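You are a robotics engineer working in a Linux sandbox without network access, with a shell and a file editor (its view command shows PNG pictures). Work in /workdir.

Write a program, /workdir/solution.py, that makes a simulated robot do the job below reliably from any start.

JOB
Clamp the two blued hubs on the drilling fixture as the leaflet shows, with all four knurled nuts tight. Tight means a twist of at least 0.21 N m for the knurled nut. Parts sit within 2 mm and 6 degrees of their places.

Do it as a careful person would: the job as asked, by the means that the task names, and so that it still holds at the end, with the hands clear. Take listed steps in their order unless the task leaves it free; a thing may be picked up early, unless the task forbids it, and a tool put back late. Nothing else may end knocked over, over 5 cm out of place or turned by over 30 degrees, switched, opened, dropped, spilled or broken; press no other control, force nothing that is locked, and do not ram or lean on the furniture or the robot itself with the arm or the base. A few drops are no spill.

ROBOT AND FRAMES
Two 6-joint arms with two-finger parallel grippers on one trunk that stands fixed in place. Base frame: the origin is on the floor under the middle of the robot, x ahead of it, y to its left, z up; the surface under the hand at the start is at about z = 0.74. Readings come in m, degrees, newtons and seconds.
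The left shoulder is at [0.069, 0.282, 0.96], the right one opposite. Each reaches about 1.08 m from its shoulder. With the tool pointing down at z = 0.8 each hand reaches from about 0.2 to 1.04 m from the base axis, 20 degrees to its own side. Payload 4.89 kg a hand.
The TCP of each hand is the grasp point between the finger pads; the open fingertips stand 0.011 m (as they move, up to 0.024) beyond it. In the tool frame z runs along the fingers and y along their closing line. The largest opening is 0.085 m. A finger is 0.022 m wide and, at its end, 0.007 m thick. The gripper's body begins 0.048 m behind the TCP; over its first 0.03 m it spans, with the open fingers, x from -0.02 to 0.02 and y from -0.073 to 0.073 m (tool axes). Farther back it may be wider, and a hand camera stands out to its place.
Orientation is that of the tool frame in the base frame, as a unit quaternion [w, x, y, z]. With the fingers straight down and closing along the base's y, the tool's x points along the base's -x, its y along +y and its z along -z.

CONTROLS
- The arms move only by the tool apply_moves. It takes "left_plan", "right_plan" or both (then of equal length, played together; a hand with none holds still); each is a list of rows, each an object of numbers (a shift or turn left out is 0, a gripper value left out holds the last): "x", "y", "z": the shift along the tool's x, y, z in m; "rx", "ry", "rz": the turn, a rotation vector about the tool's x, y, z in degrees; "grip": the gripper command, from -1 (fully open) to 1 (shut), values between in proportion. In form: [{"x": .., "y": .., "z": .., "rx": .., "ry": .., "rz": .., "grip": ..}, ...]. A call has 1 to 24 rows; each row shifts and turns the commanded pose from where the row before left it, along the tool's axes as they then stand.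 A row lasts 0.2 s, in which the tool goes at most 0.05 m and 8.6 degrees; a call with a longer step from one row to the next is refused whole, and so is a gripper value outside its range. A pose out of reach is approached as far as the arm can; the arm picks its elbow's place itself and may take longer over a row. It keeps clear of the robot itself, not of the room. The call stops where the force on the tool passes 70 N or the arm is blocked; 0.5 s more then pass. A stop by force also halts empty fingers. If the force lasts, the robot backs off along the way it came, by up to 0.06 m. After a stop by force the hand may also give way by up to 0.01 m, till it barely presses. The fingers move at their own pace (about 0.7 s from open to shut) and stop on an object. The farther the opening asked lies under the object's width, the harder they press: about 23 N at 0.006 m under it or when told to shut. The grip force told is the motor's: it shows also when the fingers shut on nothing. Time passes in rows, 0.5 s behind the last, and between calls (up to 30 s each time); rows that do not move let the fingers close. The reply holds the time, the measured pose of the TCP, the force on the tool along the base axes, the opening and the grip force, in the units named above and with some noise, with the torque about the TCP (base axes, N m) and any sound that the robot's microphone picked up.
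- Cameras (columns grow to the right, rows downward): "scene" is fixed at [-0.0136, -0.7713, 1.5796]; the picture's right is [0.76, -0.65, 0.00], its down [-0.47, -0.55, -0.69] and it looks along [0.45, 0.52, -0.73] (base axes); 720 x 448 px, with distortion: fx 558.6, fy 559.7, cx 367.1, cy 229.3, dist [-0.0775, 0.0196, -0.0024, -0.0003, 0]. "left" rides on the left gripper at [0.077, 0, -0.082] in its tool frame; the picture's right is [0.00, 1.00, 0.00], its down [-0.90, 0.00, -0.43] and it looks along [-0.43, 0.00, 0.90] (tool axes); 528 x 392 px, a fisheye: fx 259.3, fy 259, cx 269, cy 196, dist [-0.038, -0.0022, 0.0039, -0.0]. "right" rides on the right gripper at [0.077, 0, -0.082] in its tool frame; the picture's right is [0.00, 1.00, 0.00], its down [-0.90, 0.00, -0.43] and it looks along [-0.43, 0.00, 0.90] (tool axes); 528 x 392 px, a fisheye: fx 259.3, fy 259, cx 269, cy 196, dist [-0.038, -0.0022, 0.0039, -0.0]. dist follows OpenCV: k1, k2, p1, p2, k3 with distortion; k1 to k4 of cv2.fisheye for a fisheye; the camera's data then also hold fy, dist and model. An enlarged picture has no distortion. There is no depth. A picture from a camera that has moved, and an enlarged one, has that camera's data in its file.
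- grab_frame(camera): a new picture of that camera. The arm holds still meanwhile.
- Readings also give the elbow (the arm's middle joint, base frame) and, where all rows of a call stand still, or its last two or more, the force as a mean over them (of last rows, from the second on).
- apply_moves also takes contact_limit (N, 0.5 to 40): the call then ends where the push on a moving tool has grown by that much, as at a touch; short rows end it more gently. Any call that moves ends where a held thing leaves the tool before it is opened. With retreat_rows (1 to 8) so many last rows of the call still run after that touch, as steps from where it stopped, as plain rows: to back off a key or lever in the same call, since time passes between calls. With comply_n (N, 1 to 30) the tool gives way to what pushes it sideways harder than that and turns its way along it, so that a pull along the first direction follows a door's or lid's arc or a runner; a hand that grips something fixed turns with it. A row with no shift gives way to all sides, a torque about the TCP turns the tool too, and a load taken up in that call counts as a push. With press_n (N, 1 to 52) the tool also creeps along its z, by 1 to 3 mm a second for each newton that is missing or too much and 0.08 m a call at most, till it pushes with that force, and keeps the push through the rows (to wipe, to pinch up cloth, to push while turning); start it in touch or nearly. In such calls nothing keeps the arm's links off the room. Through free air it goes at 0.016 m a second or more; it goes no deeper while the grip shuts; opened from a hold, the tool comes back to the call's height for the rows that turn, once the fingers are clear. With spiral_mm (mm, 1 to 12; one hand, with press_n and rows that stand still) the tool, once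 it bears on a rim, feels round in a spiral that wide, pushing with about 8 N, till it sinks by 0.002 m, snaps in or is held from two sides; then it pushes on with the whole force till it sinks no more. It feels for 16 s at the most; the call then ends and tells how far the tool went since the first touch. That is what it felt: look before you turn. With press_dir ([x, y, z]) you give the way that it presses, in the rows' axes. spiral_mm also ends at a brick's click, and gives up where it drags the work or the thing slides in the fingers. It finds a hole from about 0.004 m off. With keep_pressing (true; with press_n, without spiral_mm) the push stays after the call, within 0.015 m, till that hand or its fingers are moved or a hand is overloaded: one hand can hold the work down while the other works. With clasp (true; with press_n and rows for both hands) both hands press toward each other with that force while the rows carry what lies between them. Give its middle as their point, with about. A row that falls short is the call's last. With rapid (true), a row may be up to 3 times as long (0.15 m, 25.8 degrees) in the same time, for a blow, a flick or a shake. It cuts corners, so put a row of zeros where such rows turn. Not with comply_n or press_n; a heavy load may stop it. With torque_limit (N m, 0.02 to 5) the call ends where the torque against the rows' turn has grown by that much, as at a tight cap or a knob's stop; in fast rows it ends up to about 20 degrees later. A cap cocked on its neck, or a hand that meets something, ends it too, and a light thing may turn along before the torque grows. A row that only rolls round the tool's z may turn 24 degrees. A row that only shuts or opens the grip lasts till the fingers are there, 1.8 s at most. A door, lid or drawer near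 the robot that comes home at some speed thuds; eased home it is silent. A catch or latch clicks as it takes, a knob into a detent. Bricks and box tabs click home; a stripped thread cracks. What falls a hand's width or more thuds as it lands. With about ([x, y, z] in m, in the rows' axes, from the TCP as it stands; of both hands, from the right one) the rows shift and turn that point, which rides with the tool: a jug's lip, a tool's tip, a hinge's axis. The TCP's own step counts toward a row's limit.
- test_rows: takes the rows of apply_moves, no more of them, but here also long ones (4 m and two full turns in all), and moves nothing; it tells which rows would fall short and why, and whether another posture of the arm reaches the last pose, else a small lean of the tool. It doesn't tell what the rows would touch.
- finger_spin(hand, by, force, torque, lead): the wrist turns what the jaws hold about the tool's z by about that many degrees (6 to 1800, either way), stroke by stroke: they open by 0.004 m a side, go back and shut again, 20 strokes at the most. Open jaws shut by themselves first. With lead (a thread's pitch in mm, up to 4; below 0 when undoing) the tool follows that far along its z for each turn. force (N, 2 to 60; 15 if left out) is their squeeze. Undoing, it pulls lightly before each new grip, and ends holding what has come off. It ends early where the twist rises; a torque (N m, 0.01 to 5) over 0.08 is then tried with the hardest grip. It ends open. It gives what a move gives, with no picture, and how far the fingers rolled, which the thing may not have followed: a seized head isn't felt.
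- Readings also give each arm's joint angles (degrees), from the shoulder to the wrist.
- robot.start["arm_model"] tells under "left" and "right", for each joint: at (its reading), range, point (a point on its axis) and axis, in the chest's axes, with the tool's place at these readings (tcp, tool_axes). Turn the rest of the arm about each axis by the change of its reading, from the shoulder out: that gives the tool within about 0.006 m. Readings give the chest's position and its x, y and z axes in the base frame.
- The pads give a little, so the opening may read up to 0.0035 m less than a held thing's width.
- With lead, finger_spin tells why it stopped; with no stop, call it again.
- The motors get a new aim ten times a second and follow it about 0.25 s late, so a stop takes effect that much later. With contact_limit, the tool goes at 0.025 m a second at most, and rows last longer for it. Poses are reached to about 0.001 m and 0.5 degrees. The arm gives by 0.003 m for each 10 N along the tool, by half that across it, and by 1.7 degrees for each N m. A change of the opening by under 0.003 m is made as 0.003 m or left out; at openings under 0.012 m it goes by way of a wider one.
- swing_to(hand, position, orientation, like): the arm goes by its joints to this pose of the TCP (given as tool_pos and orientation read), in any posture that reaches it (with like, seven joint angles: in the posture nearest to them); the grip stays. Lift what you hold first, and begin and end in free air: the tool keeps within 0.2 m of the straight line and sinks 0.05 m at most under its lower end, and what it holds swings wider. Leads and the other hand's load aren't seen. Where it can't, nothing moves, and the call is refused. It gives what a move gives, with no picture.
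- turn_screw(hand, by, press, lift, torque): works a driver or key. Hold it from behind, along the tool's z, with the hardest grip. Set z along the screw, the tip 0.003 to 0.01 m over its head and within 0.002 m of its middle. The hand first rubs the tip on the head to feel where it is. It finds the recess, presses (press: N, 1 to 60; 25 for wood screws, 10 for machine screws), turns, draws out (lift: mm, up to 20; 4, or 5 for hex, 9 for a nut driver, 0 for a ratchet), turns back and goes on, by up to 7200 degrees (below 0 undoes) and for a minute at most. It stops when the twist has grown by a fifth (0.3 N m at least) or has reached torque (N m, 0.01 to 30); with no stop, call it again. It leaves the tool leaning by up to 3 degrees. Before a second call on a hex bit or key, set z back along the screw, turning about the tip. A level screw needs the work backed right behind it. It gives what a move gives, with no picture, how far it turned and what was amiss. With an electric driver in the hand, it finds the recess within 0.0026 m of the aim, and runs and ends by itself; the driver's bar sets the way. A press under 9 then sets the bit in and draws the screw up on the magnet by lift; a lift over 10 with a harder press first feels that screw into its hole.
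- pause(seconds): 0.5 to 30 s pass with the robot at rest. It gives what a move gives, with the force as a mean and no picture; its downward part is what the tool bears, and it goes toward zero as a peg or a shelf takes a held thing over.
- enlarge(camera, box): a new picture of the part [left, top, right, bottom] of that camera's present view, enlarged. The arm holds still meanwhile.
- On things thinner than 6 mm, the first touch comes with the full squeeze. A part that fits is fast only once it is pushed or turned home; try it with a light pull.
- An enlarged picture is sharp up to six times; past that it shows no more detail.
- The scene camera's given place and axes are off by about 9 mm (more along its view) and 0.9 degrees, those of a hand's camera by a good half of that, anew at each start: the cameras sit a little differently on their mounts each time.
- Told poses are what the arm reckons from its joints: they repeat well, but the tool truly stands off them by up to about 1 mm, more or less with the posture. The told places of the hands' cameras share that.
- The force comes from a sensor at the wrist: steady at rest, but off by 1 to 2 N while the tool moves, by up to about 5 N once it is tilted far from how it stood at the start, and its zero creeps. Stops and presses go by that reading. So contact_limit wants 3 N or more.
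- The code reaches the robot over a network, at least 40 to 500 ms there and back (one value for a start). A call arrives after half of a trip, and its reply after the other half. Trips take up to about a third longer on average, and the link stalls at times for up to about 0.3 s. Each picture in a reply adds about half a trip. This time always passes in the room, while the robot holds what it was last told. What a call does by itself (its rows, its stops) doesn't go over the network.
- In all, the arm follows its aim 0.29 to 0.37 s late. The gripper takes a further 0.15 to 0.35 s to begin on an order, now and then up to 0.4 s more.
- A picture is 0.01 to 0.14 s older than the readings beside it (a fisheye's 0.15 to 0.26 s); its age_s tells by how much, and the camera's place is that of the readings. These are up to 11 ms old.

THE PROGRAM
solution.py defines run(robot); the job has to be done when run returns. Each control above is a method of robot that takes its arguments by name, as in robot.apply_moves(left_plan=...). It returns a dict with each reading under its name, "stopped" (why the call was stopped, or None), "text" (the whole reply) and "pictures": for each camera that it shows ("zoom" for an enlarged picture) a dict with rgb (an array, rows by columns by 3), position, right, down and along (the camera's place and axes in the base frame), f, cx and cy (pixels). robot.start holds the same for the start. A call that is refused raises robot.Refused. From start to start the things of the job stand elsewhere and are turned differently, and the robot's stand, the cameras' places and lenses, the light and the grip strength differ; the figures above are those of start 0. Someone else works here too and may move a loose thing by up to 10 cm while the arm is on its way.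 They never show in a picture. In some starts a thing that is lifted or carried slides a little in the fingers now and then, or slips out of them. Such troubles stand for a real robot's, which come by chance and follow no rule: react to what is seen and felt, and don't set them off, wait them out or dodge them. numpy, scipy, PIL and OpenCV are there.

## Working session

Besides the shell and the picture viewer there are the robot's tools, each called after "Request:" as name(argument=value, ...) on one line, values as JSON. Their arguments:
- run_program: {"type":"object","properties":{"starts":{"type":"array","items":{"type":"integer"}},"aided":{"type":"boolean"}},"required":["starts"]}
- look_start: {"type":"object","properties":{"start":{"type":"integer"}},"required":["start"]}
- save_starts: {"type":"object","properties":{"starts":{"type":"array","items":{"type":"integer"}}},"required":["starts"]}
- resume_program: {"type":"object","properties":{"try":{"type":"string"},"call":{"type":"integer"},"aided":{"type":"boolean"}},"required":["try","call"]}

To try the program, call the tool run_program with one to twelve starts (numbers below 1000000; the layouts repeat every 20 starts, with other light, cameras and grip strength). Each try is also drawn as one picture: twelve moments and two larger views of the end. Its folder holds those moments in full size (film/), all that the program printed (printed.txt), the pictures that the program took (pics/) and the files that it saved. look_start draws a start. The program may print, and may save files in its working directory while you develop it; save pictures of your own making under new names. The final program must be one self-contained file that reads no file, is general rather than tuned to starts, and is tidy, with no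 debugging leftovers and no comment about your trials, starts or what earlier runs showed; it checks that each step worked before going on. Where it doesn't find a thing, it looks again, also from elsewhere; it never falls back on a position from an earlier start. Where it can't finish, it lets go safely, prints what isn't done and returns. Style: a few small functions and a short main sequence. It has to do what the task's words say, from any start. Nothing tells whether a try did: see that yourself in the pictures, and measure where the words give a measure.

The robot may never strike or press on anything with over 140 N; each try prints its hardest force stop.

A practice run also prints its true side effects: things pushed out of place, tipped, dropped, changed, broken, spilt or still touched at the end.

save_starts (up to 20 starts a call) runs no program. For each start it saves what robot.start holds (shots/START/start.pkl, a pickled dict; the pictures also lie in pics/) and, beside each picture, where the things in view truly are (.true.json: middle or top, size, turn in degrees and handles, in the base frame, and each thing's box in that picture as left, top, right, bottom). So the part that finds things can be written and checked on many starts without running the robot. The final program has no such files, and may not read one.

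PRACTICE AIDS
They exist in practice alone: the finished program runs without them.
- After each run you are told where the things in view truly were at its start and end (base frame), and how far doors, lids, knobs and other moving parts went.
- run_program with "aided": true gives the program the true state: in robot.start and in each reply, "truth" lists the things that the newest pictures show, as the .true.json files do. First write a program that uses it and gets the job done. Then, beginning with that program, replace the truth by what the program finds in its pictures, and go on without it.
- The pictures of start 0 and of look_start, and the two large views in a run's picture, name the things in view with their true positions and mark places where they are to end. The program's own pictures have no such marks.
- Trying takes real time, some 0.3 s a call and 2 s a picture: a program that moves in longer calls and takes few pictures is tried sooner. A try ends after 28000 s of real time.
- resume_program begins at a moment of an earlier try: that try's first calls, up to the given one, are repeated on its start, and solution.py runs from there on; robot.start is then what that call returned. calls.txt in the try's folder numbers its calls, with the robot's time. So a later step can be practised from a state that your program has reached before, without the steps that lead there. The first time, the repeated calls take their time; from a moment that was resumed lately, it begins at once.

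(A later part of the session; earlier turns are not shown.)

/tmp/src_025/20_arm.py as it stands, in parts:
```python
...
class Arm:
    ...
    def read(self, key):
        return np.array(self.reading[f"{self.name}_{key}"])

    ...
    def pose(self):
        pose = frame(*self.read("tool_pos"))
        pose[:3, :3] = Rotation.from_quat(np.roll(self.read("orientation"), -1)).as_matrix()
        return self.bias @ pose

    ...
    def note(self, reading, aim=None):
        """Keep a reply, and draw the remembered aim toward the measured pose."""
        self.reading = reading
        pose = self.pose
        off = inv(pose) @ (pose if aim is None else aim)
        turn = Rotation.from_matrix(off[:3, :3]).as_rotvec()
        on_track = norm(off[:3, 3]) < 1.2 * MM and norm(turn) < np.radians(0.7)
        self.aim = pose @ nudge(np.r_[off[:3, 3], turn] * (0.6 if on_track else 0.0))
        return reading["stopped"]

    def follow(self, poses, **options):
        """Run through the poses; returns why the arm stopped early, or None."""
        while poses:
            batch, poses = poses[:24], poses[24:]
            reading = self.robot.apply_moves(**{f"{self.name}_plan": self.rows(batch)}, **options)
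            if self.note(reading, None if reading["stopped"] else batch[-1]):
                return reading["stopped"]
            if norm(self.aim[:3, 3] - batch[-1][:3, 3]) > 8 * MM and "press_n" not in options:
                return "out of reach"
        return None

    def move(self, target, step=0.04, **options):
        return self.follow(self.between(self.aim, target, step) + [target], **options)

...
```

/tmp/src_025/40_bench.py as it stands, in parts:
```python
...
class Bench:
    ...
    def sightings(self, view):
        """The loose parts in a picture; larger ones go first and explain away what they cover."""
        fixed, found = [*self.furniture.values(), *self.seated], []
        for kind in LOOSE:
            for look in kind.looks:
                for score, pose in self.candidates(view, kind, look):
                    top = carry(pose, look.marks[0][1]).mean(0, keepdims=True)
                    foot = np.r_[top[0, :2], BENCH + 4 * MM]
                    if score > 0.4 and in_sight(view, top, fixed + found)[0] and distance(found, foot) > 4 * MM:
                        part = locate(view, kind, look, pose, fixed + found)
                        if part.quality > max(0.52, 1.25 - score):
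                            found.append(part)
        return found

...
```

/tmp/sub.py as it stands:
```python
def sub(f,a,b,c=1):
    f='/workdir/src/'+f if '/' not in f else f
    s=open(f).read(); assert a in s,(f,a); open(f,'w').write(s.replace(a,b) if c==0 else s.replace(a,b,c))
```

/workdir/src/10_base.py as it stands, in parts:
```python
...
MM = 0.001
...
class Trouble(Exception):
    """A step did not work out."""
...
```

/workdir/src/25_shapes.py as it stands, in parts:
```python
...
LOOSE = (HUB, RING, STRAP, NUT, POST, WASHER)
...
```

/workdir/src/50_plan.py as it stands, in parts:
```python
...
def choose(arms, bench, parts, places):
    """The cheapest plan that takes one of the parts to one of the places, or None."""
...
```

```bash
cd /workdir && cat src/40_bench.py src/50_plan.py src/55_way.py
```

```text
# ---------------------------------------------------------------- what is on the bench

@dataclass(eq=False)
class Part:
    kind: Kind
    pose: np.ndarray
    look: Look = None
    quality: float = 0.0
    failed: list = field(default_factory=list)    # the grips that were tried on it in vain

    def __post_init__(self):
        self.look = self.look or self.kind.looks[0]

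    @property
    def middle(self):
        return carry(self.pose, [0, 0, max(solid[5] for solid in self.kind.solids) / 2])

    def distance(self, points):
        """How far each point is from the part; about zero or less inside it."""
        solids = np.array(self.kind.solids)
        local = carry(inv(self.pose), points)[..., None, :]
        beside = norm(np.maximum(abs(local[..., :2] - solids[:, :2]) - solids[:, 2:4], 0), axis=-1) - solids[:, 4]
        return np.maximum(beside, np.maximum(local[..., 2] - solids[:, 5], -local[..., 2])).min(-1)


def distance(parts, points):
    return np.min([part.distance(points) for part in parts] + [np.ones(points.shape[:-1])], 0)


def in_sight(view, points, parts):
    """Whether nothing of these parts stands between the points and the camera."""
    rays = unit(view.pose[:3, 3] - points)
    along = np.array([2, 6, 10, 15, 20, 26, 33, 41, 50, 60, 72, 85, 100])[:, None, None] * MM
    return (distance(parts, points + along * rays) > 0.3 * MM).all(0)


def locate(view, kind, look, pose, others):
    """Fit a part near this pose; its quality tells how well the picture's edges bear it out."""
    found = []
    turns = np.arange(-9, 10, 1.5) if len(look.yaws) > 1 else [0]
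    for start in (pose, spun(pose, 180)) if kind is STRAP else (pose,):
        edges = look.edges[in_sight(view, carry(start, look.edges[:, 0]), others)]
        if len(edges) < 0.4 * len(look.edges):
            return Part(kind, pose, look)
        fitted = refine(view, look, align(view, edges, start, turns), edges, (1.2, 0.8, 0.5))
        found.append(Part(kind, fitted, look, view.agreement(edges, fitted) / look.clarity))
    return max(found, key=lambda part: part.quality)


def tilted(kind, look):
    """The look's resting pose and, for a lying part, the same with one end propped up."""
    for tilt in range(-48, 49, 12) if len(look.yaws) > 1 else [0]:
        lowest = [carry(frame(tilt=angle) @ look.rest, kind.points)[:, 2].min() for angle in (0, tilt)]
        yield frame(z=lowest[0] - lowest[1], tilt=tilt) @ look.rest


def settle(views, kind, look, pose):
    """Fit a part to several pictures; it leaves its height and tilt only where that fits clearly better."""
    middle = frame(*Part(kind, pose).middle)

    def where(numbers, _=None):
        return middle @ nudge(numbers) @ inv(middle) @ pose

    found = []
    for freedom, handicap in ((1e-6, 0.0), (1.0, 0.05)):
        slack = np.array([4 * MM, 4 * MM, 4 * MM * freedom, 0.2 * freedom, 0.2 * freedom, 0.15])
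        fitted = where(fit(views, look.edges, where, slack, (2, 1.2, 0.8, 0.5)))
        quality = np.mean([view.agreement(look.edges, fitted) for view in views]) / look.clarity
        found.append(Part(kind, fitted, look, quality - handicap))
    return max(found, key=lambda part: part.quality)


class Bench:
    """The parts as they were last seen."""

    def __init__(self):
        self.furniture, self.seated, self.loose = {}, [], []
        self.spots = grid(range(200, 1001, 20), range(-700, 701, 20), BENCH / MM)
        self.on_mat = np.zeros(len(self.spots), bool)

    def others(self, part=None):
        return [other for other in [*self.furniture.values(), *self.seated, *self.loose] if other is not part]

    def placed(self, kind):
        return [part for part in self.seated if part.kind is kind]

    def lying(self, kind):
        return [part for part in self.loose if part.kind is kind]

    def at_hand(self, kind):
        return [part for part in self.lying(kind) if len(part.failed) < 5]

    def shows(self, view, part):
        """Whether the picture shows the part in this pose."""
        seen = locate(view, part.kind, part.look, part.pose, self.others(part))
        log("confirm", (seen.pose - part.pose)[:2, 3] / MM, seen.quality)
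        return seen.quality > 0.4 and gap(seen.pose, part.pose) < 3 * MM

    def find_furniture(self, kind, views):
        """Note the best sighting of a fixed thing; returns whether it is known now."""
        for view in views:
            for _, pose in scan(view, kind.looks[0], most=2):
                edges = kind.looks[0].edges
                pose = refine(view, kind.looks[0], pose, edges, (12, 6, 3, 1.5))
                quality = view.agreement(edges, pose) * np.sqrt(len(view.project(edges, pose)[0]) / len(edges))
                known = self.furniture.get(kind)
                if quality > (min(known.quality, 0.8 if gap(pose, known.pose) > 5 * MM else 1) if known else 0.62):
                    self.furniture[kind] = Part(kind, pose, quality=quality)
        return kind in self.furniture

    def candidates(self, view, kind, look):
        """Where a part of this kind may be in the picture, as (score, pose)."""
        pegs = PEGS if kind is WASHER and BLOCK in self.furniture else ()
        poses = [self.furniture[BLOCK].pose @ frame(-23 * MM, y * MM, 26 * MM) for y in pegs]
        return [(0.55, pose) for pose in poses if view.shows(carry(pose, circle(12, 5))).all()] + scan(view, look)

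    def sightings(self, view):
        """The loose parts in a picture; larger ones go first and explain away what they cover."""
        fixed, found = [*self.furniture.values(), *self.seated], []
        for kind in LOOSE:
            for look in (look for look in kind.looks if not look.fallen):
                for score, pose in self.candidates(view, kind, look):
                    top = carry(pose, look.marks[0][1]).mean(0, keepdims=True)
                    foot = np.r_[top[0, :2], BENCH + 4 * MM]
                    if score > 0.4 and in_sight(view, top, fixed + found)[0] and distance(found, foot) > 4 * MM:
                        part = locate(view, kind, look, pose, fixed + found)
                        if part.quality > max(0.52, 1.25 - score):
                            found.append(part)
        return found

    def update(self, view):
        """Take in a picture: note what it shows, and forget what it should have shown."""
        green = view.sample(view.tones["green"], self.spots[:, None] + circle(35, 0, count=12))
        self.on_mat |= view.shows(self.spots[:, None] + circle(35, 0, count=4)).all(1) & (green.mean(1) > 0.9)
        seen = self.sightings(view)
        for old in list(self.loose):
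            same = [new for new in seen if new.kind is old.kind and norm(new.middle - old.middle) < 12 * MM]
            seen = [new for new in seen if new not in same]
            points = carry(old.pose, old.look.edges[:, 0])
            plain = view.shows(points).mean() > 0.9 and in_sight(view, points, self.others(old) + seen).mean() > 0.6
            if same and not old.look.fallen:
                old.pose, old.look, old.quality = same[0].pose, same[0].look, same[0].quality
            elif plain:
                again = locate(view, old.kind, old.look, old.pose, self.others(old))
                if again.quality > 0.45:
                    old.pose = again.pose
                elif view.steep(old.middle):
                    self.loose.remove(old)
        for new in seen:
            rivals = [old for old in self.loose if min(old.distance(new.middle), new.distance(old.middle)) < 3 * MM]
            if all(new.quality > min(old.quality, 0.72) for old in rivals):
                self.loose = [old for old in self.loose if old not in rivals] + [new]

    def hunt(self, views, kind, point):
        """The best fit for a fallen part round a point; it may lie any way up, on other things or against them."""
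        near = [other for other in self.others() if other.distance(point) < 0.14]
        levels = {round(other.pose[2, 3] + solid[5], 3) for other in near for solid in other.kind.solids
                  if solid[2:5].max() > kind.radius / 2 and other.pose[2, 2] > 0.99 and other.kind is not LEAFLET}
        square = grid(np.arange(-90, 90), np.arange(-90, 90), 0)
        hopes = []
        for look, level in product(kind.looks, levels | {BENCH}):
            for rest in tilted(kind, look):
                rest = frame(*point[:2], level) @ rest
                shifts = square[distance(near, square + carry(rest, look.marks[0][1][0])) > 2 * MM]
                hopes += [(*hope, look) for hope in trace(views, look, rest, shifts)]
        found = [settle(views, kind, look, pose) for _, pose, look in sorted(hopes, key=lambda hope: -hope[0])[:12]]
        found = [part for part in found if distance(near, carry(part.pose, part.look.marks[0][1])).min() > MM]
        return max(found, key=lambda part: part.quality, default=None)

    def clearance(self, points, part=None):
        """The least distance of the points from everything but this part."""
        near = [other for other in self.others(part)
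                if other.kind not in LOOSE or norm(other.middle - points[0]) < 0.3]
        return distance(near, points).min()

    def free_spots(self):
        """A few empty places on the green mat, near the fixture and apart from each other."""
        empty = self.spots[self.on_mat & (distance(self.others(), self.spots + [0, 0, 2 * MM]) > 0.06)]
        spots = []
        for spot in sorted(empty, key=lambda spot: norm(spot - self.furniture[PLATE].pose[:3, 3])):
            if len(spots) < 8 and all(norm(spot - other) > 0.09 for other in spots):
                spots.append(spot)
        return spots
# ---------------------------------------------------------------- choosing a grasp

PLAY = 10 * MM      # how much wider than a part the jaws stand round it


@dataclass(eq=False)
class Plan:
    """One arm takes one part in one grip and puts it down."""
    cost: float
    arm: Arm
    part: Part
    grip: Grip
    start: np.ndarray    # the part's pose where it lies, turned as the grip needs it
    goal: np.ndarray     # the same where it is put
    place: Part          # what stands there afterwards
    taken: bool = False  # whether the jaws got hold of the part


def stances(part):
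    """The poses that look the same as the part's: a round part may be turned any way about its axis."""
    return [part.pose @ frame(yaw=yaw) for yaw in range(0, 360, 360 if part.kind is STRAP else 15)]


def strain(arm, tool):
    """How awkward a tool pose is for the arm; infinite where it is out of reach."""
    stretch, roll = arm.posture(tool)
    lifted = arm.posture(raised(tool, max(0.0, arm.TRAVEL_HEIGHT - tool[2, 3])))[0]
    shoulder = norm(carry(tool, [0, 0, -0.242])[:2] - arm.other.base[:2])
    if max(stretch, lifted) > 0.805 or stretch < 0.16 or shoulder < 0.28 or abs(roll) > 170:
        return np.inf
    return 12 * (ramp(lifted, 0.76, 0.805) + ramp(stretch, 0.33, 0.16) + ramp(shoulder, 0.36, 0.28)) + (roll / 120) ** 2


def crowding(bench, part, grip, tool):
    """How tight the room round the hand is; infinite where it would touch something."""
    points = carry(tool, np.vstack([hand_points(grip.width), hand_points(min(grip.width + PLAY, 0.085))]))
    room = bench.clearance(points, part)
    return np.inf if room < 1.5 * MM or points[:, 2].min() < BENCH + 0.8 * MM else 10 * ramp(room, 9 * MM, 0) ** 2


def holds(arms, bench, part, grip, margin=0.0):
    """For each arm that can hold the part so: the cost, and the part's stance."""
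    best = {}
    for stance in stances(part):
        tool = stance @ grip.tool
        strains = {arm: strain(arm, tool) + 30 * abs(tool[2, 1]) for arm in arms if tool[2, 2] < -0.45}
        hopeful = [arm for arm in strains if strains[arm] < best.get(arm, [np.inf])[0]]
        crowd = crowding(bench, part, grip, raised(tool, margin)) if hopeful else np.inf
        best.update({arm: (strains[arm] + crowd, stance) for arm in hopeful
                     if strains[arm] + crowd < best.get(arm, [np.inf])[0]})
    return best


def choose(arms, bench, parts, places):
    """The cheapest plan that takes one of the parts to one of the places, or None."""
    plans, tested = [], set()
    grips = sorted(parts[0].kind.grips, key=lambda grip: grip.cost)
    for grip, next_cost in zip(grips, [grip.cost for grip in grips[1:]] + [np.inf]):
        picks = [(part, arm, *hold) for part in parts for arm, hold in holds(arms, bench, part, grip).items()]
        for place in places if picks else ():
            goals = holds(arms, bench, place, grip, 2 * MM)
            for part, arm, cost, start in picks:
                if arm in goals:
                    cost += grip.cost + goals[arm][0] + 3 * len(part.failed) + 5 * part.failed.count(grip)
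                    cost += 2 * gap(arm.aim, start) + 4 * gap(start, place.pose) + 5 * abs(start[1, 3] - arm.base[1])
                    plans.append(Plan(cost, arm, part, grip, start, goals[arm][1], place))
        for plan in sorted(plans, key=lambda plan: plan.cost)[:20]:
            if plan.cost < next_cost + 3 and plan not in tested:
                tested.add(plan)
                if plan.arm.can_reach(plan.start @ plan.grip.tool, plan.goal @ plan.grip.tool):
                    return plan
    return None


def choose_detour(arms, bench, parts, places):
    """A plan that lays a part on a free spot, as the first of the fewest moves that bring it to a place, or None."""
    kind = parts[0].kind
    stops = [Part(kind, frame(*spot, yaw) @ look.rest, look)
             for spot in bench.free_spots() for look in kind.looks for yaw in look.yaws[::10]]
    handles = {stop: {(arm, grip) for grip in kind.grips
                      for arm, (cost, _) in holds(arms, bench, stop, grip, 2 * MM).items() if cost < 6 or stop in places}
               for stop in stops + places}
    plan = None
    while places and not plan:
        onward = set().union(*map(handles.pop, places))
        places = [stop for stop in handles if handles[stop] & onward]
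        plan = choose(arms, bench, parts, places)
    return plan
# ---------------------------------------------------------------- choosing a way to carry a part

def bends(arm, poses):
    """The level path itself, and versions of it that swing out sideways where the arm may go."""
    shares = np.linspace(0, np.pi, len(poses))
    sideways = np.cross([0, 0, 1], poses[-1][:3, 3] - poses[0][:3, 3])
    yield poses
    for bow, wave in product((-0.3, -0.2, -0.1, 0.1, 0.2, 0.3), (-0.1, 0, 0.1)):
        shifts = bow * np.sin(shares) + wave * np.sin(2 * shares)
        bent = [frame(*sideways * shift) @ pose for shift, pose in zip(shifts, poses)]
        if max(map(arm.behind, bent)) <= max(map(arm.behind, poses)) and all(strain(arm, pose) < np.inf for pose in bent):
            yield bent


def exposure(bench, poses, held):
    """The length of a path, with stretches counting more where the part hangs over other things."""
    below = np.array([np.r_[(pose @ held)[:2, 3], BENCH + 2 * MM] for pose in poses])
    weights = 1 + 6 * ramp(distance(bench.others(), below), 0.06, 0.02)
    return norm(np.diff(below, axis=0), axis=1) @ weights[1:]


def skim(bench, poses, load):
    """The level path, lowered until the load's points just pass over everything."""
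    points = np.array([carry(pose, load) for pose in poses])
    lifts = BENCH + 32 * MM - points[..., 2].min(1)
    close = np.ones(len(poses), bool)
    while close.any():
        close[close] = distance(bench.others(), points[close] + lifts[close, None, None] * [0, 0, 1]).min(1) < 15 * MM
        lifts[close] += 5 * MM
    apart = abs(np.arange(len(poses)) - np.arange(len(poses))[:, None])
    return list(map(raised, poses, (lifts - 0.02 * np.maximum(apart - 1, 0)).max(1)))


def carrying_way(arm, bench, plan, held):
    """Poses that take a held part slowly to over its goal, low and over bare mat as far as may be."""
    start, end = (at_height(pose, arm.TRAVEL_HEIGHT) for pose in (arm.aim, plan.goal @ inv(held)))
    level = [start] + arm.route(start, end, step=0.02)
    shape = plan.part.kind.looks[0].edges[::3, 0]
    load = np.vstack([hand_points(plan.grip.width)[::2], carry(held, shape), carry(held, shape * [1, 1, 0])])
    low = skim(bench, min(bends(arm, level), key=lambda poses: exposure(bench, poses, held)), load)
    corners = low if arm.can_follow(low[::len(low) // 20 + 1]) else level
    return [pose for a, b in zip([arm.aim] + corners, corners) for pose in arm.between(a, b, step=0.025, turn=8.3)]
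```

```bash
cd /workdir && cat src/60_job.py dev/tail.py; cat dev/sum.sh; cat dev/lib.py; cat /tmp/sub.py
```

```text
# ---------------------------------------------------------------- the job

class Job:
    def __init__(self, robot):
        self.robot = robot
        self.arms = [Arm(robot, "right"), Arm(robot, "left")]
        self.arms[0].other, self.arms[1].other = self.arms[::-1]
        self.bench = Bench()
        self.tight = []

    @property
    def plate(self):
        return self.bench.furniture[PLATE].pose

    def use(self, arm):
        arm.other.park()
        return arm

    def view_from(self, arm, spot, height, yaw, lean, target, radius):
        """Look at the target from over the spot, or from as near to there as the arm gets."""
        self.use(arm)
        with suppress(Trouble):
            arm.travel(arm.overhead(spot, height, yaw, lean))
        return arm.look(target, radius)

    # ------------------------------------------------------------ getting to know the bench

    def find_plate(self, arm):
        for x, y in ((0.52, -0.05), (0.7, -0.05), (0.55, -0.3), (0.55, 0.2), (0.4, 0)):
            view = self.view_from(arm, (x, y), 0.48, 0, 10, [x + 0.08, y, BENCH], 0.4)
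            for score, pose in scan(view, PLATE.looks[0], most=1):
                if score > 0.4:
                    self.bench.furniture[PLATE] = Part(PLATE, pose)
                    return
        raise Trouble("the fixture was not found")

    def calibrate(self, arm):
        """Find the hand camera's true mounting from views of the plate; returns the plate's pose."""
        look = PLATE.looks[0]
        middle = carry(self.plate, [0, 0, 25 * MM])
        ahead = np.degrees(np.arctan2(*(middle - arm.base)[1::-1]))

        def view_of(point, yaw, offset, height, radius):
            return self.view_from(arm, point + offset, height, ahead + yaw, 0, point, radius)

        def fit_to(views, start, reaches):
            def plate(numbers):
                return start @ frame(*numbers[:2], yaw=numbers[2])

            numbers = fit(views, look.edges, lambda n, view: view.pose @ inv(view.pose @ nudge(n[3:])) @ plate(n),
                          [0.02, 0.02, 5, 0.01, 0.01, 0.01, 0.02, 0.02, 0.02], reaches)
            arm.mount = arm.mount @ nudge(numbers[3:])
            for view in views:
                view.pose = view.told @ arm.mount
            return plate(numbers)

        far = [view_of(middle, yaw, shift * frame(yaw=ahead)[:3, 0], 0.33, 0.19)
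               for yaw, shift in ((-100, 0.02), (0, -0.09), (100, 0.02))]
        rough = [pose[:3, 3] for view in far for _, pose in scan(view, look, most=1) if gap(pose, self.plate) < 0.06]
        plate = fit_to(far, frame(*np.mean(rough or [self.plate[:3, 3]], 0), heading(self.plate)), (40, 30, 15, 8, 4, 2))
        rough_plate = plate
        near = [view_of(carry(plate, [x * MM, y * MM, 25 * MM]), yaw, -0.077 * frame(yaw=ahead + yaw)[:3, 0], 0.21, 0.1)
                for x, y, yaw in ((40, 65, 135), (-40, 65, 45), (-40, -65, -45), (40, -65, -135))]
        plate = fit_to(far + near, plate, (4, 2, 1, 0.5))
        log("calibrated", plate[:2, 3] / MM, heading(plate), heading(rough_plate), arm.mount[:3, 3] / MM, np.array([100 * view.agreement(look.edges, plate) for view in far + near]))
        if min(view.agreement(look.edges, plate) for view in far + near) < 0.45:
            raise Trouble(f"the {arm.name} camera could not be calibrated")
        return plate

    def find_leaflet(self, arm):
        target = carry(self.plate, [0.24, 0, 0])
        for x, y, lean in ((-0.05, 0, -10), (-0.1, -0.12, -15), (0.05, 0, 25), (0, 0.12, 0)):
            view = self.view_from(arm, carry(self.plate, [x, y, 0]), 0.46, 0, lean, target, 0.36)
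            if self.bench.find_furniture(LEAFLET, [view]):
                for each in self.arms:
                    each.fence = self.bench.furniture[LEAFLET].pose
                return
        log("no leaflet")

    def survey(self, arm, offsets, height=0.38):
        """Look down on these places, given from the plate's middle and for the arm's side."""
        spots = [carry(self.plate, [x, y * arm.side, 0]) for x, y in offsets]
        views = [self.view_from(arm, spot - (0.02, 0, 0), height, 0, 8, spot, 0.55 * height) for spot in spots]
        self.bench.find_furniture(BLOCK, views)
        for view in views:
            self.bench.update(view)

    def explore(self):
        first, second = self.arms
        offsets = ((-0.1, 0.18), (-0.1, 0.45), (0.16, 0.45), (0.16, 0.2))
        self.find_plate(first)
        self.find_leaflet(first)
        self.bench.furniture[PLATE].pose = self.calibrate(first)
        self.survey(first, offsets)
        second.bias = self.plate @ inv(self.calibrate(second))
        second.aim = second.pose
        self.survey(second, offsets)
        log("explored", *[sum(part.kind is kind for part in self.bench.loose) for kind in LOOSE])

    def lookout(self, point):
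        """The arm that is best placed to look at a point, with its fingers out of the way."""
        arm = min(self.arms, key=lambda arm: abs(point[1] - arm.base[1]) - 0.2 * (arm.aim[2, 3] < BENCH + 0.33))
        self.use(arm).set_opening(0.085)
        return arm

    def close_views(self, point):
        """Three looks at a point from different sides."""
        arm = self.lookout(point)
        ahead = np.degrees(np.arctan2(*(point - arm.base)[1::-1]))
        return [self.view_from(arm, point - 0.085 * frame(yaw=yaw)[:3, 0], 0.28, yaw, 0, point, 0.12)
                for yaw in (ahead - 110, ahead, ahead + 110)]

    def look_around(self, point):
        view = self.view_from(self.lookout(point), point - (0.02, 0, 0), 0.38, 0, 8, point, 0.19)
        self.bench.find_furniture(BLOCK, [view])
        self.bench.update(view)
        log("  around", *[(part.kind.name, (part.middle * 1000).round().tolist(), round(float(part.quality), 2)) for part in self.bench.loose if norm(part.middle - point) < 0.15])

    def search(self, kind):
        """Go over the whole bench, more closely than at first, until a part of this kind turns up."""
        for arm in self.arms:
            self.use(arm).set_opening(0.085)
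            for offset in product((-0.16, 0.02, 0.2), (0.06, 0.28, 0.5)):
                self.survey(arm, [offset], 0.38)
                if self.bench.at_hand(kind):
                    return
        raise Trouble(f"no {kind.name} was found")

    # ------------------------------------------------------------ moving one part

    def approach(self, plan):
        """Go down over the part in two steps, checking each time that it still lies there."""
        arm, part, grip = self.use(plan.arm), plan.part, plan.grip
        planned, top = part.pose, max(carry(part.pose, part.look.edges[:, 0])[:, 2])
        tip = carry(plan.start @ grip.tool, [0, 0, fingertip(grip.width)])[2]
        for height in (max(BENCH + 0.105, top + 0.03), top + 0.012):
            hover = raised(plan.start @ grip.tool, height - tip)
            if height > top + 0.02:
                arm.travel(hover)
                arm.set_opening(grip.width + PLAY)
                self.bench.update(arm.look(part.middle, 0.1))
            else:
                arm.move(hover, 0.02)
                seen = locate(arm.look(part.middle, 0.05), part.kind, part.look, part.pose, self.bench.others(part))
                log("look", (seen.pose - planned)[:2, 3] / MM, (seen.pose - part.pose)[:2, 3] / MM, wrap(heading(seen.pose) - heading(part.pose)), seen.quality)
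                if seen.quality > 0.4 and gap(seen.pose, part.pose) < 3 * MM:
                    part.pose = seen.pose
                elif len(part.failed) < 2:
                    raise Trouble(f"the {part.kind.name} is not where it was")
            if part not in self.bench.loose or gap(part.pose, planned) > 6 * MM:
                raise Trouble(f"the {part.kind.name} has moved")
            plan.start, planned = part.pose @ inv(planned) @ plan.start, part.pose
            if crowding(self.bench, part, grip, raised(plan.start @ grip.tool, 0.3 * MM)) == np.inf:
                raise Trouble(f"there is no room round the {part.kind.name}")

    def take(self, plan):
        """Close the jaws on the part; returns its pose in the tool frame."""
        arm, grip = plan.arm, plan.grip
        stopped = arm.move(plan.start @ grip.tool, 0.005, contact_limit=8)
        if stopped and arm.pose[2, 3] > (plan.start @ grip.tool)[2, 3] + 2.5 * MM:
            raise Trouble(f"the fingers met something at the {plan.part.kind.name}")
        arm.set_opening(grip.width - 9 * MM)
        log("take", stopped, (inv(plan.start @ grip.tool) @ arm.pose)[:3, 3] / MM, arm.opening / MM, arm.read("force"))
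        self.check_grip(arm, plan.part.kind, plan.grip)
        self.bench.loose.remove(plan.part)
        plan.taken = True
        held = inv(arm.pose) @ plan.start
        held[1, 3] = inv(grip.tool)[1, 3]
        return held

    def check_grip(self, arm, kind, grip):
        if not -4.5 * MM < arm.opening - grip.width < 3 * MM:
            raise Trouble(f"the {kind.name} is not in the fingers")

    def inspect(self, plan, held):
        """Measure where the part sits in the fingers now."""
        arm, edges = plan.arm, plan.part.kind.looks[0].edges
        self.check_grip(arm, plan.part.kind, plan.grip)
        pivot = frame(*carry(held, edges[:, 0].mean(0)))
        view = arm.look(carry(arm.pose, pivot[:3, 3]), 0.03 + plan.part.kind.radius / 2)
        view.note = held

        def shifted(n):
            return pivot @ frame(n[0], n[1], n[2], n[4], n[3]) @ inv(pivot) @ held

        def attempt(slack, reaches):
            n = fit([view], edges, lambda n, _: arm.pose @ shifted(n), slack, reaches)
            log("  fit", n / [MM, MM, MM, 1, 1], view.agreement(edges, arm.pose @ shifted(n)))
            return view.agreement(edges, arm.pose @ shifted(n)), shifted(n)

        twist = 1 if plan.part.kind is STRAP else 1e-6
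        quality, pose = attempt([2 * MM, MM, 1e-7, 1e-6, twist], (2, 1, 0.5, 0.3))
        for reaches in ((2, 1, 0.5, 0.3), (8, 5, 3, 2, 1, 0.5, 0.3)):
            other = attempt([3 * MM, MM, 3 * MM, 5, twist], reaches)
            if other[0] > quality + 0.1:
                quality, pose = other
        return pose

    def lower(self, plan, held, entry):
        """Feel the part down into its place; returns whether it got there."""
        arm, goal = plan.arm, plan.goal @ inv(held)
        arm.move(raised(goal, entry + 4 * MM), 0.015)
        off = (arm.pose - goal)[:2, 3] / MM
        stopped = arm.move(raised(goal, -3 * MM), 2 * MM, contact_limit=8)
        log("lower", off, bool(stopped), (arm.pose - goal)[:3, 3] / MM, arm.read("force"))
        self.check_grip(arm, plan.part.kind, plan.grip)
        if entry and (arm.pose - goal)[2, 3] > 2 * MM:
            arm.follow([arm.aim] * 2, press_n=12, spiral_mm=4, press_dir=[float(c) for c in -arm.aim[2, :3]])
            log("spiral", {k: v for k, v in arm.reading.items() if not k.startswith(("left", "right", "chest", "text"))}, (arm.pose - goal)[:3, 3] / MM)
            self.check_grip(arm, plan.part.kind, plan.grip)
        return (arm.pose - goal)[2, 3] < 4 * MM or not entry

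    def seat(self, plan, held, entry):
        """Carry the held part to its goal and set it down there."""
        plan.arm.go_along(carrying_way(plan.arm, self.bench, plan, held))
        above = plan.arm.aim
        for _ in range(3):
            held = self.inspect(plan, held) if entry else held
            if self.lower(plan, held, entry):
                return
            plan.arm.move(above, 0.015)
        raise Trouble(f"the {plan.part.kind.name} would not go into its place")

    def transfer(self, plan, entry):
        """Move a part from where it lies to its goal; one that cannot be seated there is put back."""
        arm = plan.arm
        self.approach(plan)
        held = self.take(plan)
        try:
            self.seat(plan, held, entry)
        except Trouble as trouble:
            arm.note(self.robot.pause(seconds=1.5))
            log("  at", arm.pose[:3, 3] / MM, arm.opening / MM, arm.read("grip_force"), "from", plan.start[:3, 3] / MM, trouble)
            if arm.is_holding:
                self.seat(replace(plan, goal=plan.start), held, 0.0)
                self.bench.loose.append(plan.part)
            raise
        arm.set_opening(plan.grip.width + PLAY)
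        arm.rise()
        if not self.bench.shows(arm.look(plan.place.middle, 0.055), plan.place):
            raise Trouble(f"the {plan.part.kind.name} does not sit in its place")

    def recover(self, plan, known):
        """After a mishap, back off and look where the part has got to; returns whether that is its place."""
        arm, part, bench = plan.arm, plan.part, self.bench
        part.failed.append(plan.grip)
        arm.let_go(plan.grip.width + PLAY)
        arm.rise()
        point = np.r_[arm.pose[:2, 3], BENCH]
        self.look_around(point)
        hints = [other for other in bench.lying(part.kind) if other is part or other not in known]
        if hints and not plan.taken and len(part.failed) < 2:
            return False
        bench.loose = [other for other in bench.loose if other not in hints]
        for spot in [hint.middle for hint in hints] + [point, *(point + circle(140, 0, count=5))]:
            views = self.close_views(spot)
            if plan.taken and sum(bench.shows(view, plan.place) for view in views) > 1:
                return True
            found = bench.hunt(views, part.kind, spot)
            log("hunt", spot / MM, found and (found.middle * 1000).round(1).tolist(), found and found.quality, found and part.kind.looks.index(found.look), found and np.degrees(np.arccos(found.pose[2, 2].clip(-1, 1))))
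            if found and found.quality > 0.5:
                hints = [replace(found, failed=part.failed)]
                break
        bench.loose += hints
        return False

    # ------------------------------------------------------------ the nuts

    @contextmanager
    def straddle(self, nut):
        """Put the open jaws of the handier arm round a nut, with the wrist wound back, and take them off after."""
        tool = at_height(nut.pose, NUT_HOME) @ NUT.grips[0].tool
        tools = {arm: tool @ frame(yaw=WOUND_BACK - arm.posture(tool)[1]) for arm in self.arms}
        arm = min(tools, key=lambda arm: strain(arm, tools[arm]) + arm.posture(tool)[0] - (gap(arm.aim, tool) < 0.2))
        self.use(arm).travel(at_height(tools[arm], arm.TRAVEL_HEIGHT))
        arm.act([NUT_FREE], arm.aim)
        try:
            if arm.move(tools[arm], 0.015):
                raise Trouble("the fingers met something at a nut")
            yield arm
        finally:
            arm.act([NUT_FREE])
            arm.rise()

    def run_down(self, nut):
        """Spin a nut down its stud by long strokes of the wrist, until it bites."""
        with self.straddle(nut) as arm:
            for stroke in range(9):
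                bites = arm.roll(-2 * WOUND_BACK, [NUT_SHUT, {"z": 1.5 * MM}], torque_limit=0.2)
                self.check_grip(arm, NUT, NUT.grips[0])
                if bites:
                    break
                arm.roll(2 * WOUND_BACK, [NUT_FREE, {"z": -1.5 * MM}])
            log("rundown", stroke, arm.posture(arm.aim)[1], bites and bites[:90])
        nut.pose = at_height(nut.pose, NUT_HOME)

    def pull_tight(self, nut):
        """Turn a nut on in small steps; returns whether it is home and the wrist, at rest, felt the full twist."""
        with self.straddle(nut) as arm:
            arm.act([{}, {}])
            zero, twists = arm.read("moment")[2], [0]
            arm.act([NUT_SHUT] + [{"rz": 8}] * 15, torque_limit=0.4)
            while twists[-1] < TIGHT and len(twists) < 40:
                arm.act([{"rz": 3}, {}, {}])
                twists.append(arm.read("moment")[2] - zero)
            log("pull", np.array(twists[1:]) * 100, arm.read("grip_force"))
        home = Part(NUT, at_height(nut.pose, NUT_HOME))
        return twists[-1] >= TIGHT and self.bench.shows(arm.look(home.middle, 0.055), home)

    def tighten(self, nut):
        for _ in range(4):
            with suppress(Trouble):
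                if self.pull_tight(nut):
                    self.tight.append(nut)
                    return
                self.run_down(nut)

    # ------------------------------------------------------------ one step of the leaflet

    def next_plan(self, kind, places):
        if not self.bench.at_hand(kind):
            self.search(kind)
        parts = self.bench.at_hand(kind)
        parts = [part for part in parts if self.bench.furniture[PLATE].distance(part.middle) < 0.02] or parts
        plan = choose(self.arms, self.bench, parts, places) or choose_detour(self.arms, self.bench, parts, places)
        if not plan:
            raise Trouble(f"there is no way to take a {kind.name}")
        return plan

    def install(self, kind, places):
        for _ in range(len(places) + 14):
            plan = self.next_plan(kind, places)
            known = self.bench.lying(kind)
            final = plan.place in places
            log("plan", kind.name, plan.arm.name, plan.part.pose[:2, 3], plan.cost, plan.grip.width * 1000, plan.grip.lean, plan.grip.along, plan.goal[:2, 3], final or kind.looks.index(plan.place.look))
            try:
                self.transfer(plan, kind.entry * MM * final)
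                if final and kind is NUT:
                    self.run_down(plan.place)
            except Trouble as trouble:
                log("TROUBLE", trouble)
                if not self.recover(plan, known):
                    continue
            (self.bench.seated if final else self.bench.loose).append(plan.place)
            if final:
                places.remove(plan.place)
            if not places:
                return
        raise Trouble(f"{len(places)} of the {kind.name}s could not be put in place")

    def places(self, kind, x, height):
        """A step's places on the plate: this far to either side of each pocket, and facing it."""
        return [Part(kind, self.plate @ frame(along * MM, y * MM, height * MM, 180 * (along > 0)))
                for y in POCKETS for along in sorted({-x, x})]

    def undone(self):
        """What is still to do, in words."""
        counts = {f"{kind.name}(s) to put in place": (4 if x else 2) - len(self.bench.placed(kind)) for kind, x, _ in STEPS}
        counts["nut(s) to tighten"] = 4 - len(self.tight)
        return ", ".join(f"{count} {words}" for words, count in counts.items() if count)

    def withdraw(self):
        for arm in self.arms:
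            with suppress(Trouble, self.robot.Refused):
                arm.let_go(max(arm.opening, min(arm.opening + PLAY * arm.is_holding, 0.085)))
                arm.park()


NUT_HOME = BENCH + 73.2 * MM    # where a nut bites
TIGHT = 0.24          # N m; the 0.21 asked for, with a margin for the wrist sensor
WOUND_BACK = -160     # the wrist's roll at the beginning of a stroke
NUT_SHUT, NUT_FREE = jaws(21 * MM), jaws(30 * MM + PLAY)
STEPS = ((RING, 0, 13), (HUB, 0, 19), (POST, 87, 14), (STRAP, 58, 56), (WASHER, 58, 68), (NUT, 58, 80.5))


def run(robot):
    job = Job(robot)
    try:
        job.explore()
        for kind, x, height in STEPS:
            job.install(kind, job.places(kind, x, height))
        for nut in job.bench.placed(NUT):
            job.tighten(nut)
    except (Trouble, robot.Refused) as trouble:
        print(f"Stopped: {trouble}.")
    job.withdraw()
    print(f"Not done: {job.undone()}." if job.undone() else "Both hubs are clamped and all four nuts are tight.")


import resource, pickle, sys, time, traceback
SHOTS, LOG = [], []
_clock = [0.0]
def log(*a):
    def f(v):
        if isinstance(v, np.ndarray) and v.ndim: return '[' + ' '.join(f'{x:.3f}' if abs(v).max() < 1.2 and a[0] == 'plan' else f'{x:.1f}' for x in v.ravel()) + ']'
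        if isinstance(v, (float, np.floating, np.ndarray)): return f'{float(v):.2f}'
        return str(v).replace('\n', ' | ')
    with open('log.txt', 'a') as out: out.write(f'{_clock[0]:.0f} #{len(SHOTS)} ' + ' '.join(map(f, a)) + '\n')
_look = Arm.look
def _logged_look(arm, point, radius):
    v = _look(arm, point, radius); _clock[0] = arm.reading['time_s']
    SHOTS.append(dict(rgb=v.rgb.astype(np.uint8), f=v.focal, cx=v.centre[0], cy=v.centre[1], position=v.told[:3, 3], right=v.told[:3, 0], down=v.told[:3, 1], along=v.told[:3, 2], tool=v.tool, opening=v.opening, mount=arm.mount.copy(), tag=sys._getframe(1).f_code.co_name, hand=arm.name, point=np.array(point)))
    return v
Arm.look = _logged_look
_run = run
def run(robot):
    t0 = time.time()
    try:
        _run(robot)
    except Exception:
        log(traceback.format_exc()[-900:]); print(traceback.format_exc()[-120:])
    log('real', time.time() - t0, 'cpu', time.process_time(), 'MB', resource.getrusage(0).ru_maxrss / 1000, resource.getrlimit(resource.RLIMIT_AS), resource.getrlimit(resource.RLIMIT_CPU))
    pickle.dump(SHOTS, open('shots.pkl', 'wb'))
#!/bin/bash
# brief log: troubles, spirals, pulls
for d in /workdir/runs/$1*; do echo "== $(basename $d) $(grep -c spiral $d/log.txt) spirals, rundown $(grep rundown $d/log.txt | awk '{printf "%s/%d ",$4,$5}') pulls $(grep pull $d/log.txt | sed -e 's/.*\[//' -e 's/\].*//' | awk '{printf "%d:%d ",NF,$NF}') $(tail -1 $d/log.txt | awk '{printf "t=%s real=%d MB=%d",$1,$4,$8}') $(grep explored $d/log.txt | cut -d' ' -f4-) $(tail -1 $d/printed.txt | cut -c1-90)"; grep -E -B${2:-0} 'TROUBLE|  at |Traceback|False$|no leaflet|hunt' $d/log.txt | grep -v '^--' | sed -e "s/{'stopped': 'stopped in row 2.*'the .* tool went since the first touch'://" -e "s/, 'pictures': {}}//" -e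 's/; the commanded pose is now the measured one//' -e 's/the [a-z]* arm did not get to its place//' | cut -c1-${3:-170}; done
import glob, sys, time
sys.path.insert(0,'/workdir/dev')
from data import *
from PIL import Image
exec(''.join(open(f).read() for f in sorted(glob.glob('/workdir/src/*.py'))))
np.set_printoptions(precision=3,suppress=True,linewidth=200)
def mk(s,mount=np.eye(4)): return View(s,s['tool'],s.get("opening",0.085),mount,s.get("bias",np.eye(4)))
def montage(ims,ncol,out='/tmp/m.png',size=None):
    ims=[Image.fromarray(np.clip(np.nan_to_num(i),0,255).astype(np.uint8)) for i in ims]
    if size: ims=[i.resize((size,size),Image.LANCZOS) for i in ims]
    w=max(i.width for i in ims); h=max(i.height for i in ims)
    M=Image.new('RGB',(w*ncol,h*((len(ims)+ncol-1)//ncol)))
    for k,i in enumerate(ims): M.paste(i,((k%ncol)*w,(k//ncol)*h))
    M.save(out)
def draw(v,edges,pose,img=None,col=(255,0,0)):
    img=v.rgb.copy() if img is None else img
    for p in v.project(edges,pose)[1]: cv2.circle(img,(int(round(p[0])),int(round(p[1]))),1,col,-1)
    return img
def ortho(v,c,z,half,res):
    t=np.arange(-half,half,res); X,Y=np.meshgrid(c[0]-t,c[1]-t,indexing='ij')
    p=v.pixels(np.dstack([X,Y,np.full_like(X,z)])).astype(np.float32)
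    return cv2.remap(v.rgb,p[...,0],p[...,1],cv2.INTER_LINEAR)
CAL=pickle.load(open('/workdir/dev/cal.pkl','rb'))
def views(n): return [(s,mk(s,CAL[n,s['hand']][1])) for s in shots(n)]
def load(run):
    out=[]
    for s in pickle.load(open(glob.glob(f'/workdir/runs/{run}*/shots.pkl')[0],'rb')): out.append((s,mk(s,s['mount'])))
    return out
def load(run):
    return [(s,mk(s,s['mount'])) for s in pickle.load(open(glob.glob(f'/workdir/runs/{run}*/shots.pkl')[0],'rb'))]
class Fake:
    def __init__(s,n=0): s.start=pickle.load(open(f'/workdir/shots/{n}/start.pkl','rb'))
def log(*a): pass
def bench_of(run):
    S=load(run); B=Bench(); l=[x for x in open(glob.glob(f'/workdir/runs/{run}*/log.txt')[0]) if 'calibrated' in x][0].replace('[',' ').replace(']',' ').split()
    B.furniture[PLATE]=Part(PLATE,frame(float(l[3])*MM,float(l[4])*MM,BENCH,float(l[5])))
    B.find_furniture(BLOCK,[v for s,v in S[1:24]])
    return S,B
def crop(v,c,r,img=None):
    img=v.rgb if img is None else img
    p=v.pixels(np.array(c)); r=int(r*v.focal/norm(c-v.pose[:3,3])); x,y=int(p[0])+200,int(p[1])+200
    return np.pad(img,((200,200),(200,200),(0,0)))[max(0,y-r):y+r,max(0,x-r):x+r] if 0<x<img.shape[1]+400 and 0<y<img.shape[0]+400 else np.zeros((9,9,3))
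def sub(f,a,b,c=1):
    f='/workdir/src/'+f if '/' not in f else f
    s=open(f).read(); assert a in s,(f,a); open(f,'w').write(s.replace(a,b) if c==0 else s.replace(a,b,c))
```

```bash
cd /workdir && nproc && free -g | head -2 && ls runs | tail -8 && cat > /tmp/e1.py <<'EOF'
exec(open('/tmp/sub.py').read())
# finished kinds are no longer looked for
sub('40_bench.py','''        self.furniture, self.seated, self.loose = {}, [], []
''','''        self.furniture, self.seated, self.loose = {}, [], []
        self.wanted = list(LOOSE)
''')
sub('40_bench.py','''        for kind in LOOSE:
            for look in (look''','''        for kind in self.wanted:
            for look in (look''')
sub('40_bench.py','''if len(part.failed) < 5]
''','''if len(part.failed) < 7]

    def finish(self, kind):
        """All parts of this kind are in place, so nothing else can be one."""
        self.wanted.remove(kind)
        self.loose = [part for part in self.loose if part.kind is not kind]
''')
sub('60_job.py','''            if not places:
                return
''','''            if not places:
                return self.bench.finish(kind)
''')
sub('50_plan.py','5 * part.failed.count(grip)','5 * part.failed.count(grip) ** 2')
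sub('60_job.py','''        stopped = arm.move(plan.start @ grip.tool, 0.005, contact_limit=8)
        if stopped and arm.pose[2, 3] > (plan.start @ grip.tool)[2, 3] + 2.5 * MM:
            raise Trouble(f"the fingers met something at the {plan.part.kind.name}")
''','''        tool = plan.start @ grip.tool
        stopped = arm.move(tool, 0.005, contact_limit=8)
        if norm((arm.pose - tool)[:3, 3]) > 2.5 * MM:
            raise Trouble(f"the fingers did not get round the {plan.part.kind.name}")
''')
sub('50_plan.py','''        plan = choose(arms, bench, parts, places)
    return plan
''','''        for look in kind.looks:
            plan = plan or choose(arms, bench, parts, [place for place in places if place.look is look])
    return plan
''')
sub('20_arm.py','''        while poses:
            batch, poses''','''        loaded = self.is_holding
        while poses:
            batch, poses''')
sub('20_arm.py','''                return reading["stopped"]
            if norm(''','''                return reading["stopped"]
            if loaded and not self.is_holding:
                return "the part left the fingers"
            if norm(''')
EOF
python3 /tmp/e1.py; grep -n "take " runs/025*/log.txt | sed -e 's/.*take //' | awk '{print}' | grep -v "^None" | cut -c1-200 | head; grep -h " take None" runs/025*/log.txt | sed -e 's/.*None \[//' -e 's/\].*//' | awk '{d=sqrt($1*$1+$2*$2+$3*$3); if(d>m)m=d; if (d>1) n++} END{print m,n,NR}'; grep -n "heel post" runs/029*/log.txt | grep around | cut -c1-250 | tail -8
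```

```text
2
               total        used        free      shared  buff/cache   available
Mem:               3           0           3           0           0           3
026_start104
026_start106
027_start106
028_start106
029_start1
029_start2
029_start3
030_start2
1.22066 12 222
runs/029_start3/log.txt:193:1453 #187   around ('heel post', [600.0, -318.0, 749.0], 1.09) ('knurled nut', [669.0, -297.0, 748.0], 0.64) ('strap', [469.0, -256.0, 746.0], 0.86) ('strap', [581.0, -232.0, 746.0], 0.88)
runs/029_start3/log.txt:206:1545 #196   around ('nest ring', [289.0, 20.0, 756.0], 0.99) ('knurled nut', [422.0, 173.0, 748.0], 0.9) ('knurled nut', [524.0, 50.0, 748.0], 0.82) ('washer', [492.0, 123.0, 768.0], 0.81) ('heel post', [457.0, 55.0, 765.0
runs/029_start3/log.txt:236:1669 #217   around ('knurled nut', [422.0, 173.0, 748.0], 0.92) ('knurled nut', [427.0, 260.0, 748.0], 0.92) ('washer', [491.0, 274.0, 768.0], 0.97) ('washer', [491.0, 224.0, 768.0], 0.96) ('heel post', [466.0, 67.0, 765.0
runs/029_start3/log.txt:260:1770 #234   around ('knurled nut', [523.0, 51.0, 748.0], 0.88) ('heel post', [468.0, 53.0, 765.0], 0.88)
runs/029_start3/log.txt:263:1788 #236   around ('knurled nut', [523.0, 50.0, 748.0], 0.88) ('heel post', [469.0, 54.0, 765.0], 0.91)
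runs/029_start3/log.txt:267:1832 #241   around ('heel post', [468.0, 53.0, 765.0], 0.89) ('knurled nut', [523.0, 50.0, 748.0], 0.88)
runs/029_start3/log.txt:282:1900 #251   around ('nest ring', [318.0, 172.0, 756.0], 0.99) ('knurled nut', [428.0, 260.0, 748.0], 0.89) ('washer', [491.0, 273.0, 768.0], 0.89) ('washer', [491.0, 223.0, 768.0], 0.83) ('knurled nut', [393.0, 149.0, 748.
runs/029_start3/log.txt:325:2126 #274   around ('washer', [464.0, 55.0, 742.0], 0.9) ('heel post', [461.0, 42.0, 765.0], 0.79)
```

```bash
cd /workdir && ls /tmp/*.py | tr '\n' ' '; grep -n "plan heel post" runs/029_start1/log.txt | cut -c1-120 | tail -12; cat /tmp/mk*.py 2>/dev/null | head -40
```

```text
/tmp/a.py /tmp/b.py /tmp/c.py /tmp/cal.py /tmp/col.py /tmp/d.py /tmp/drop.py /tmp/dry.py /tmp/e.py /tmp/e1.py /tmp/f.py /tmp/g.py /tmp/h.py /tmp/i.py /tmp/j.py /tmp/k.py /tmp/l.py /tmp/m.py /tmp/meas.py /tmp/n.py /tmp/o.py /tmp/p.py /tmp/pl.py /tmp/setup.py /tmp/sub.py /tmp/t.py /tmp/t2.py /tmp/t3.py 15:172 #30 plan heel post right [0.621 -0.203] 21.96 18.00 -30 0 [0.458 -0.085] True
23:212 #34 plan heel post right [0.684 -0.086] 2.36 18.00 0 0 [0.632 -0.085] True
34:255 #40 plan heel post left [0.470 0.323] 4.59 18.00 0 0 [0.632 -0.085] True
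44:304 #46 plan heel post left [0.419 0.279] 6.77 18.00 0 0 [0.632 -0.085] True
63:404 #58 plan heel post right [0.426 -0.207] 27.65 18.00 -45 0 [0.632 -0.085] True
71:443 #62 plan heel post left [0.465 0.316] 20.92 18.00 -30 0 [0.459 -0.215] True
82:503 #68 plan heel post right [0.658 -0.228] 20.35 18.00 -30 0 [0.633 -0.215] True
86:538 #73 plan heel post right [0.658 -0.227] 36.41 18.00 -45 0 [0.633 -0.215] True
94:572 #77 plan heel post right [0.507 -0.341] 43.07 18.00 0 15 [0.540 -0.420] 1
99:617 #83 plan heel post right [0.507 -0.341] 45.91 18.00 0 15 [0.540 -0.420] 1
104:654 #86 plan heel post right [0.540 -0.420] 18.43 18.00 -45 0 [0.459 -0.215] True
114:692 #92 plan heel post right [0.526 -0.443] 26.65 18.00 -45 0 [0.459 -0.215] True
```

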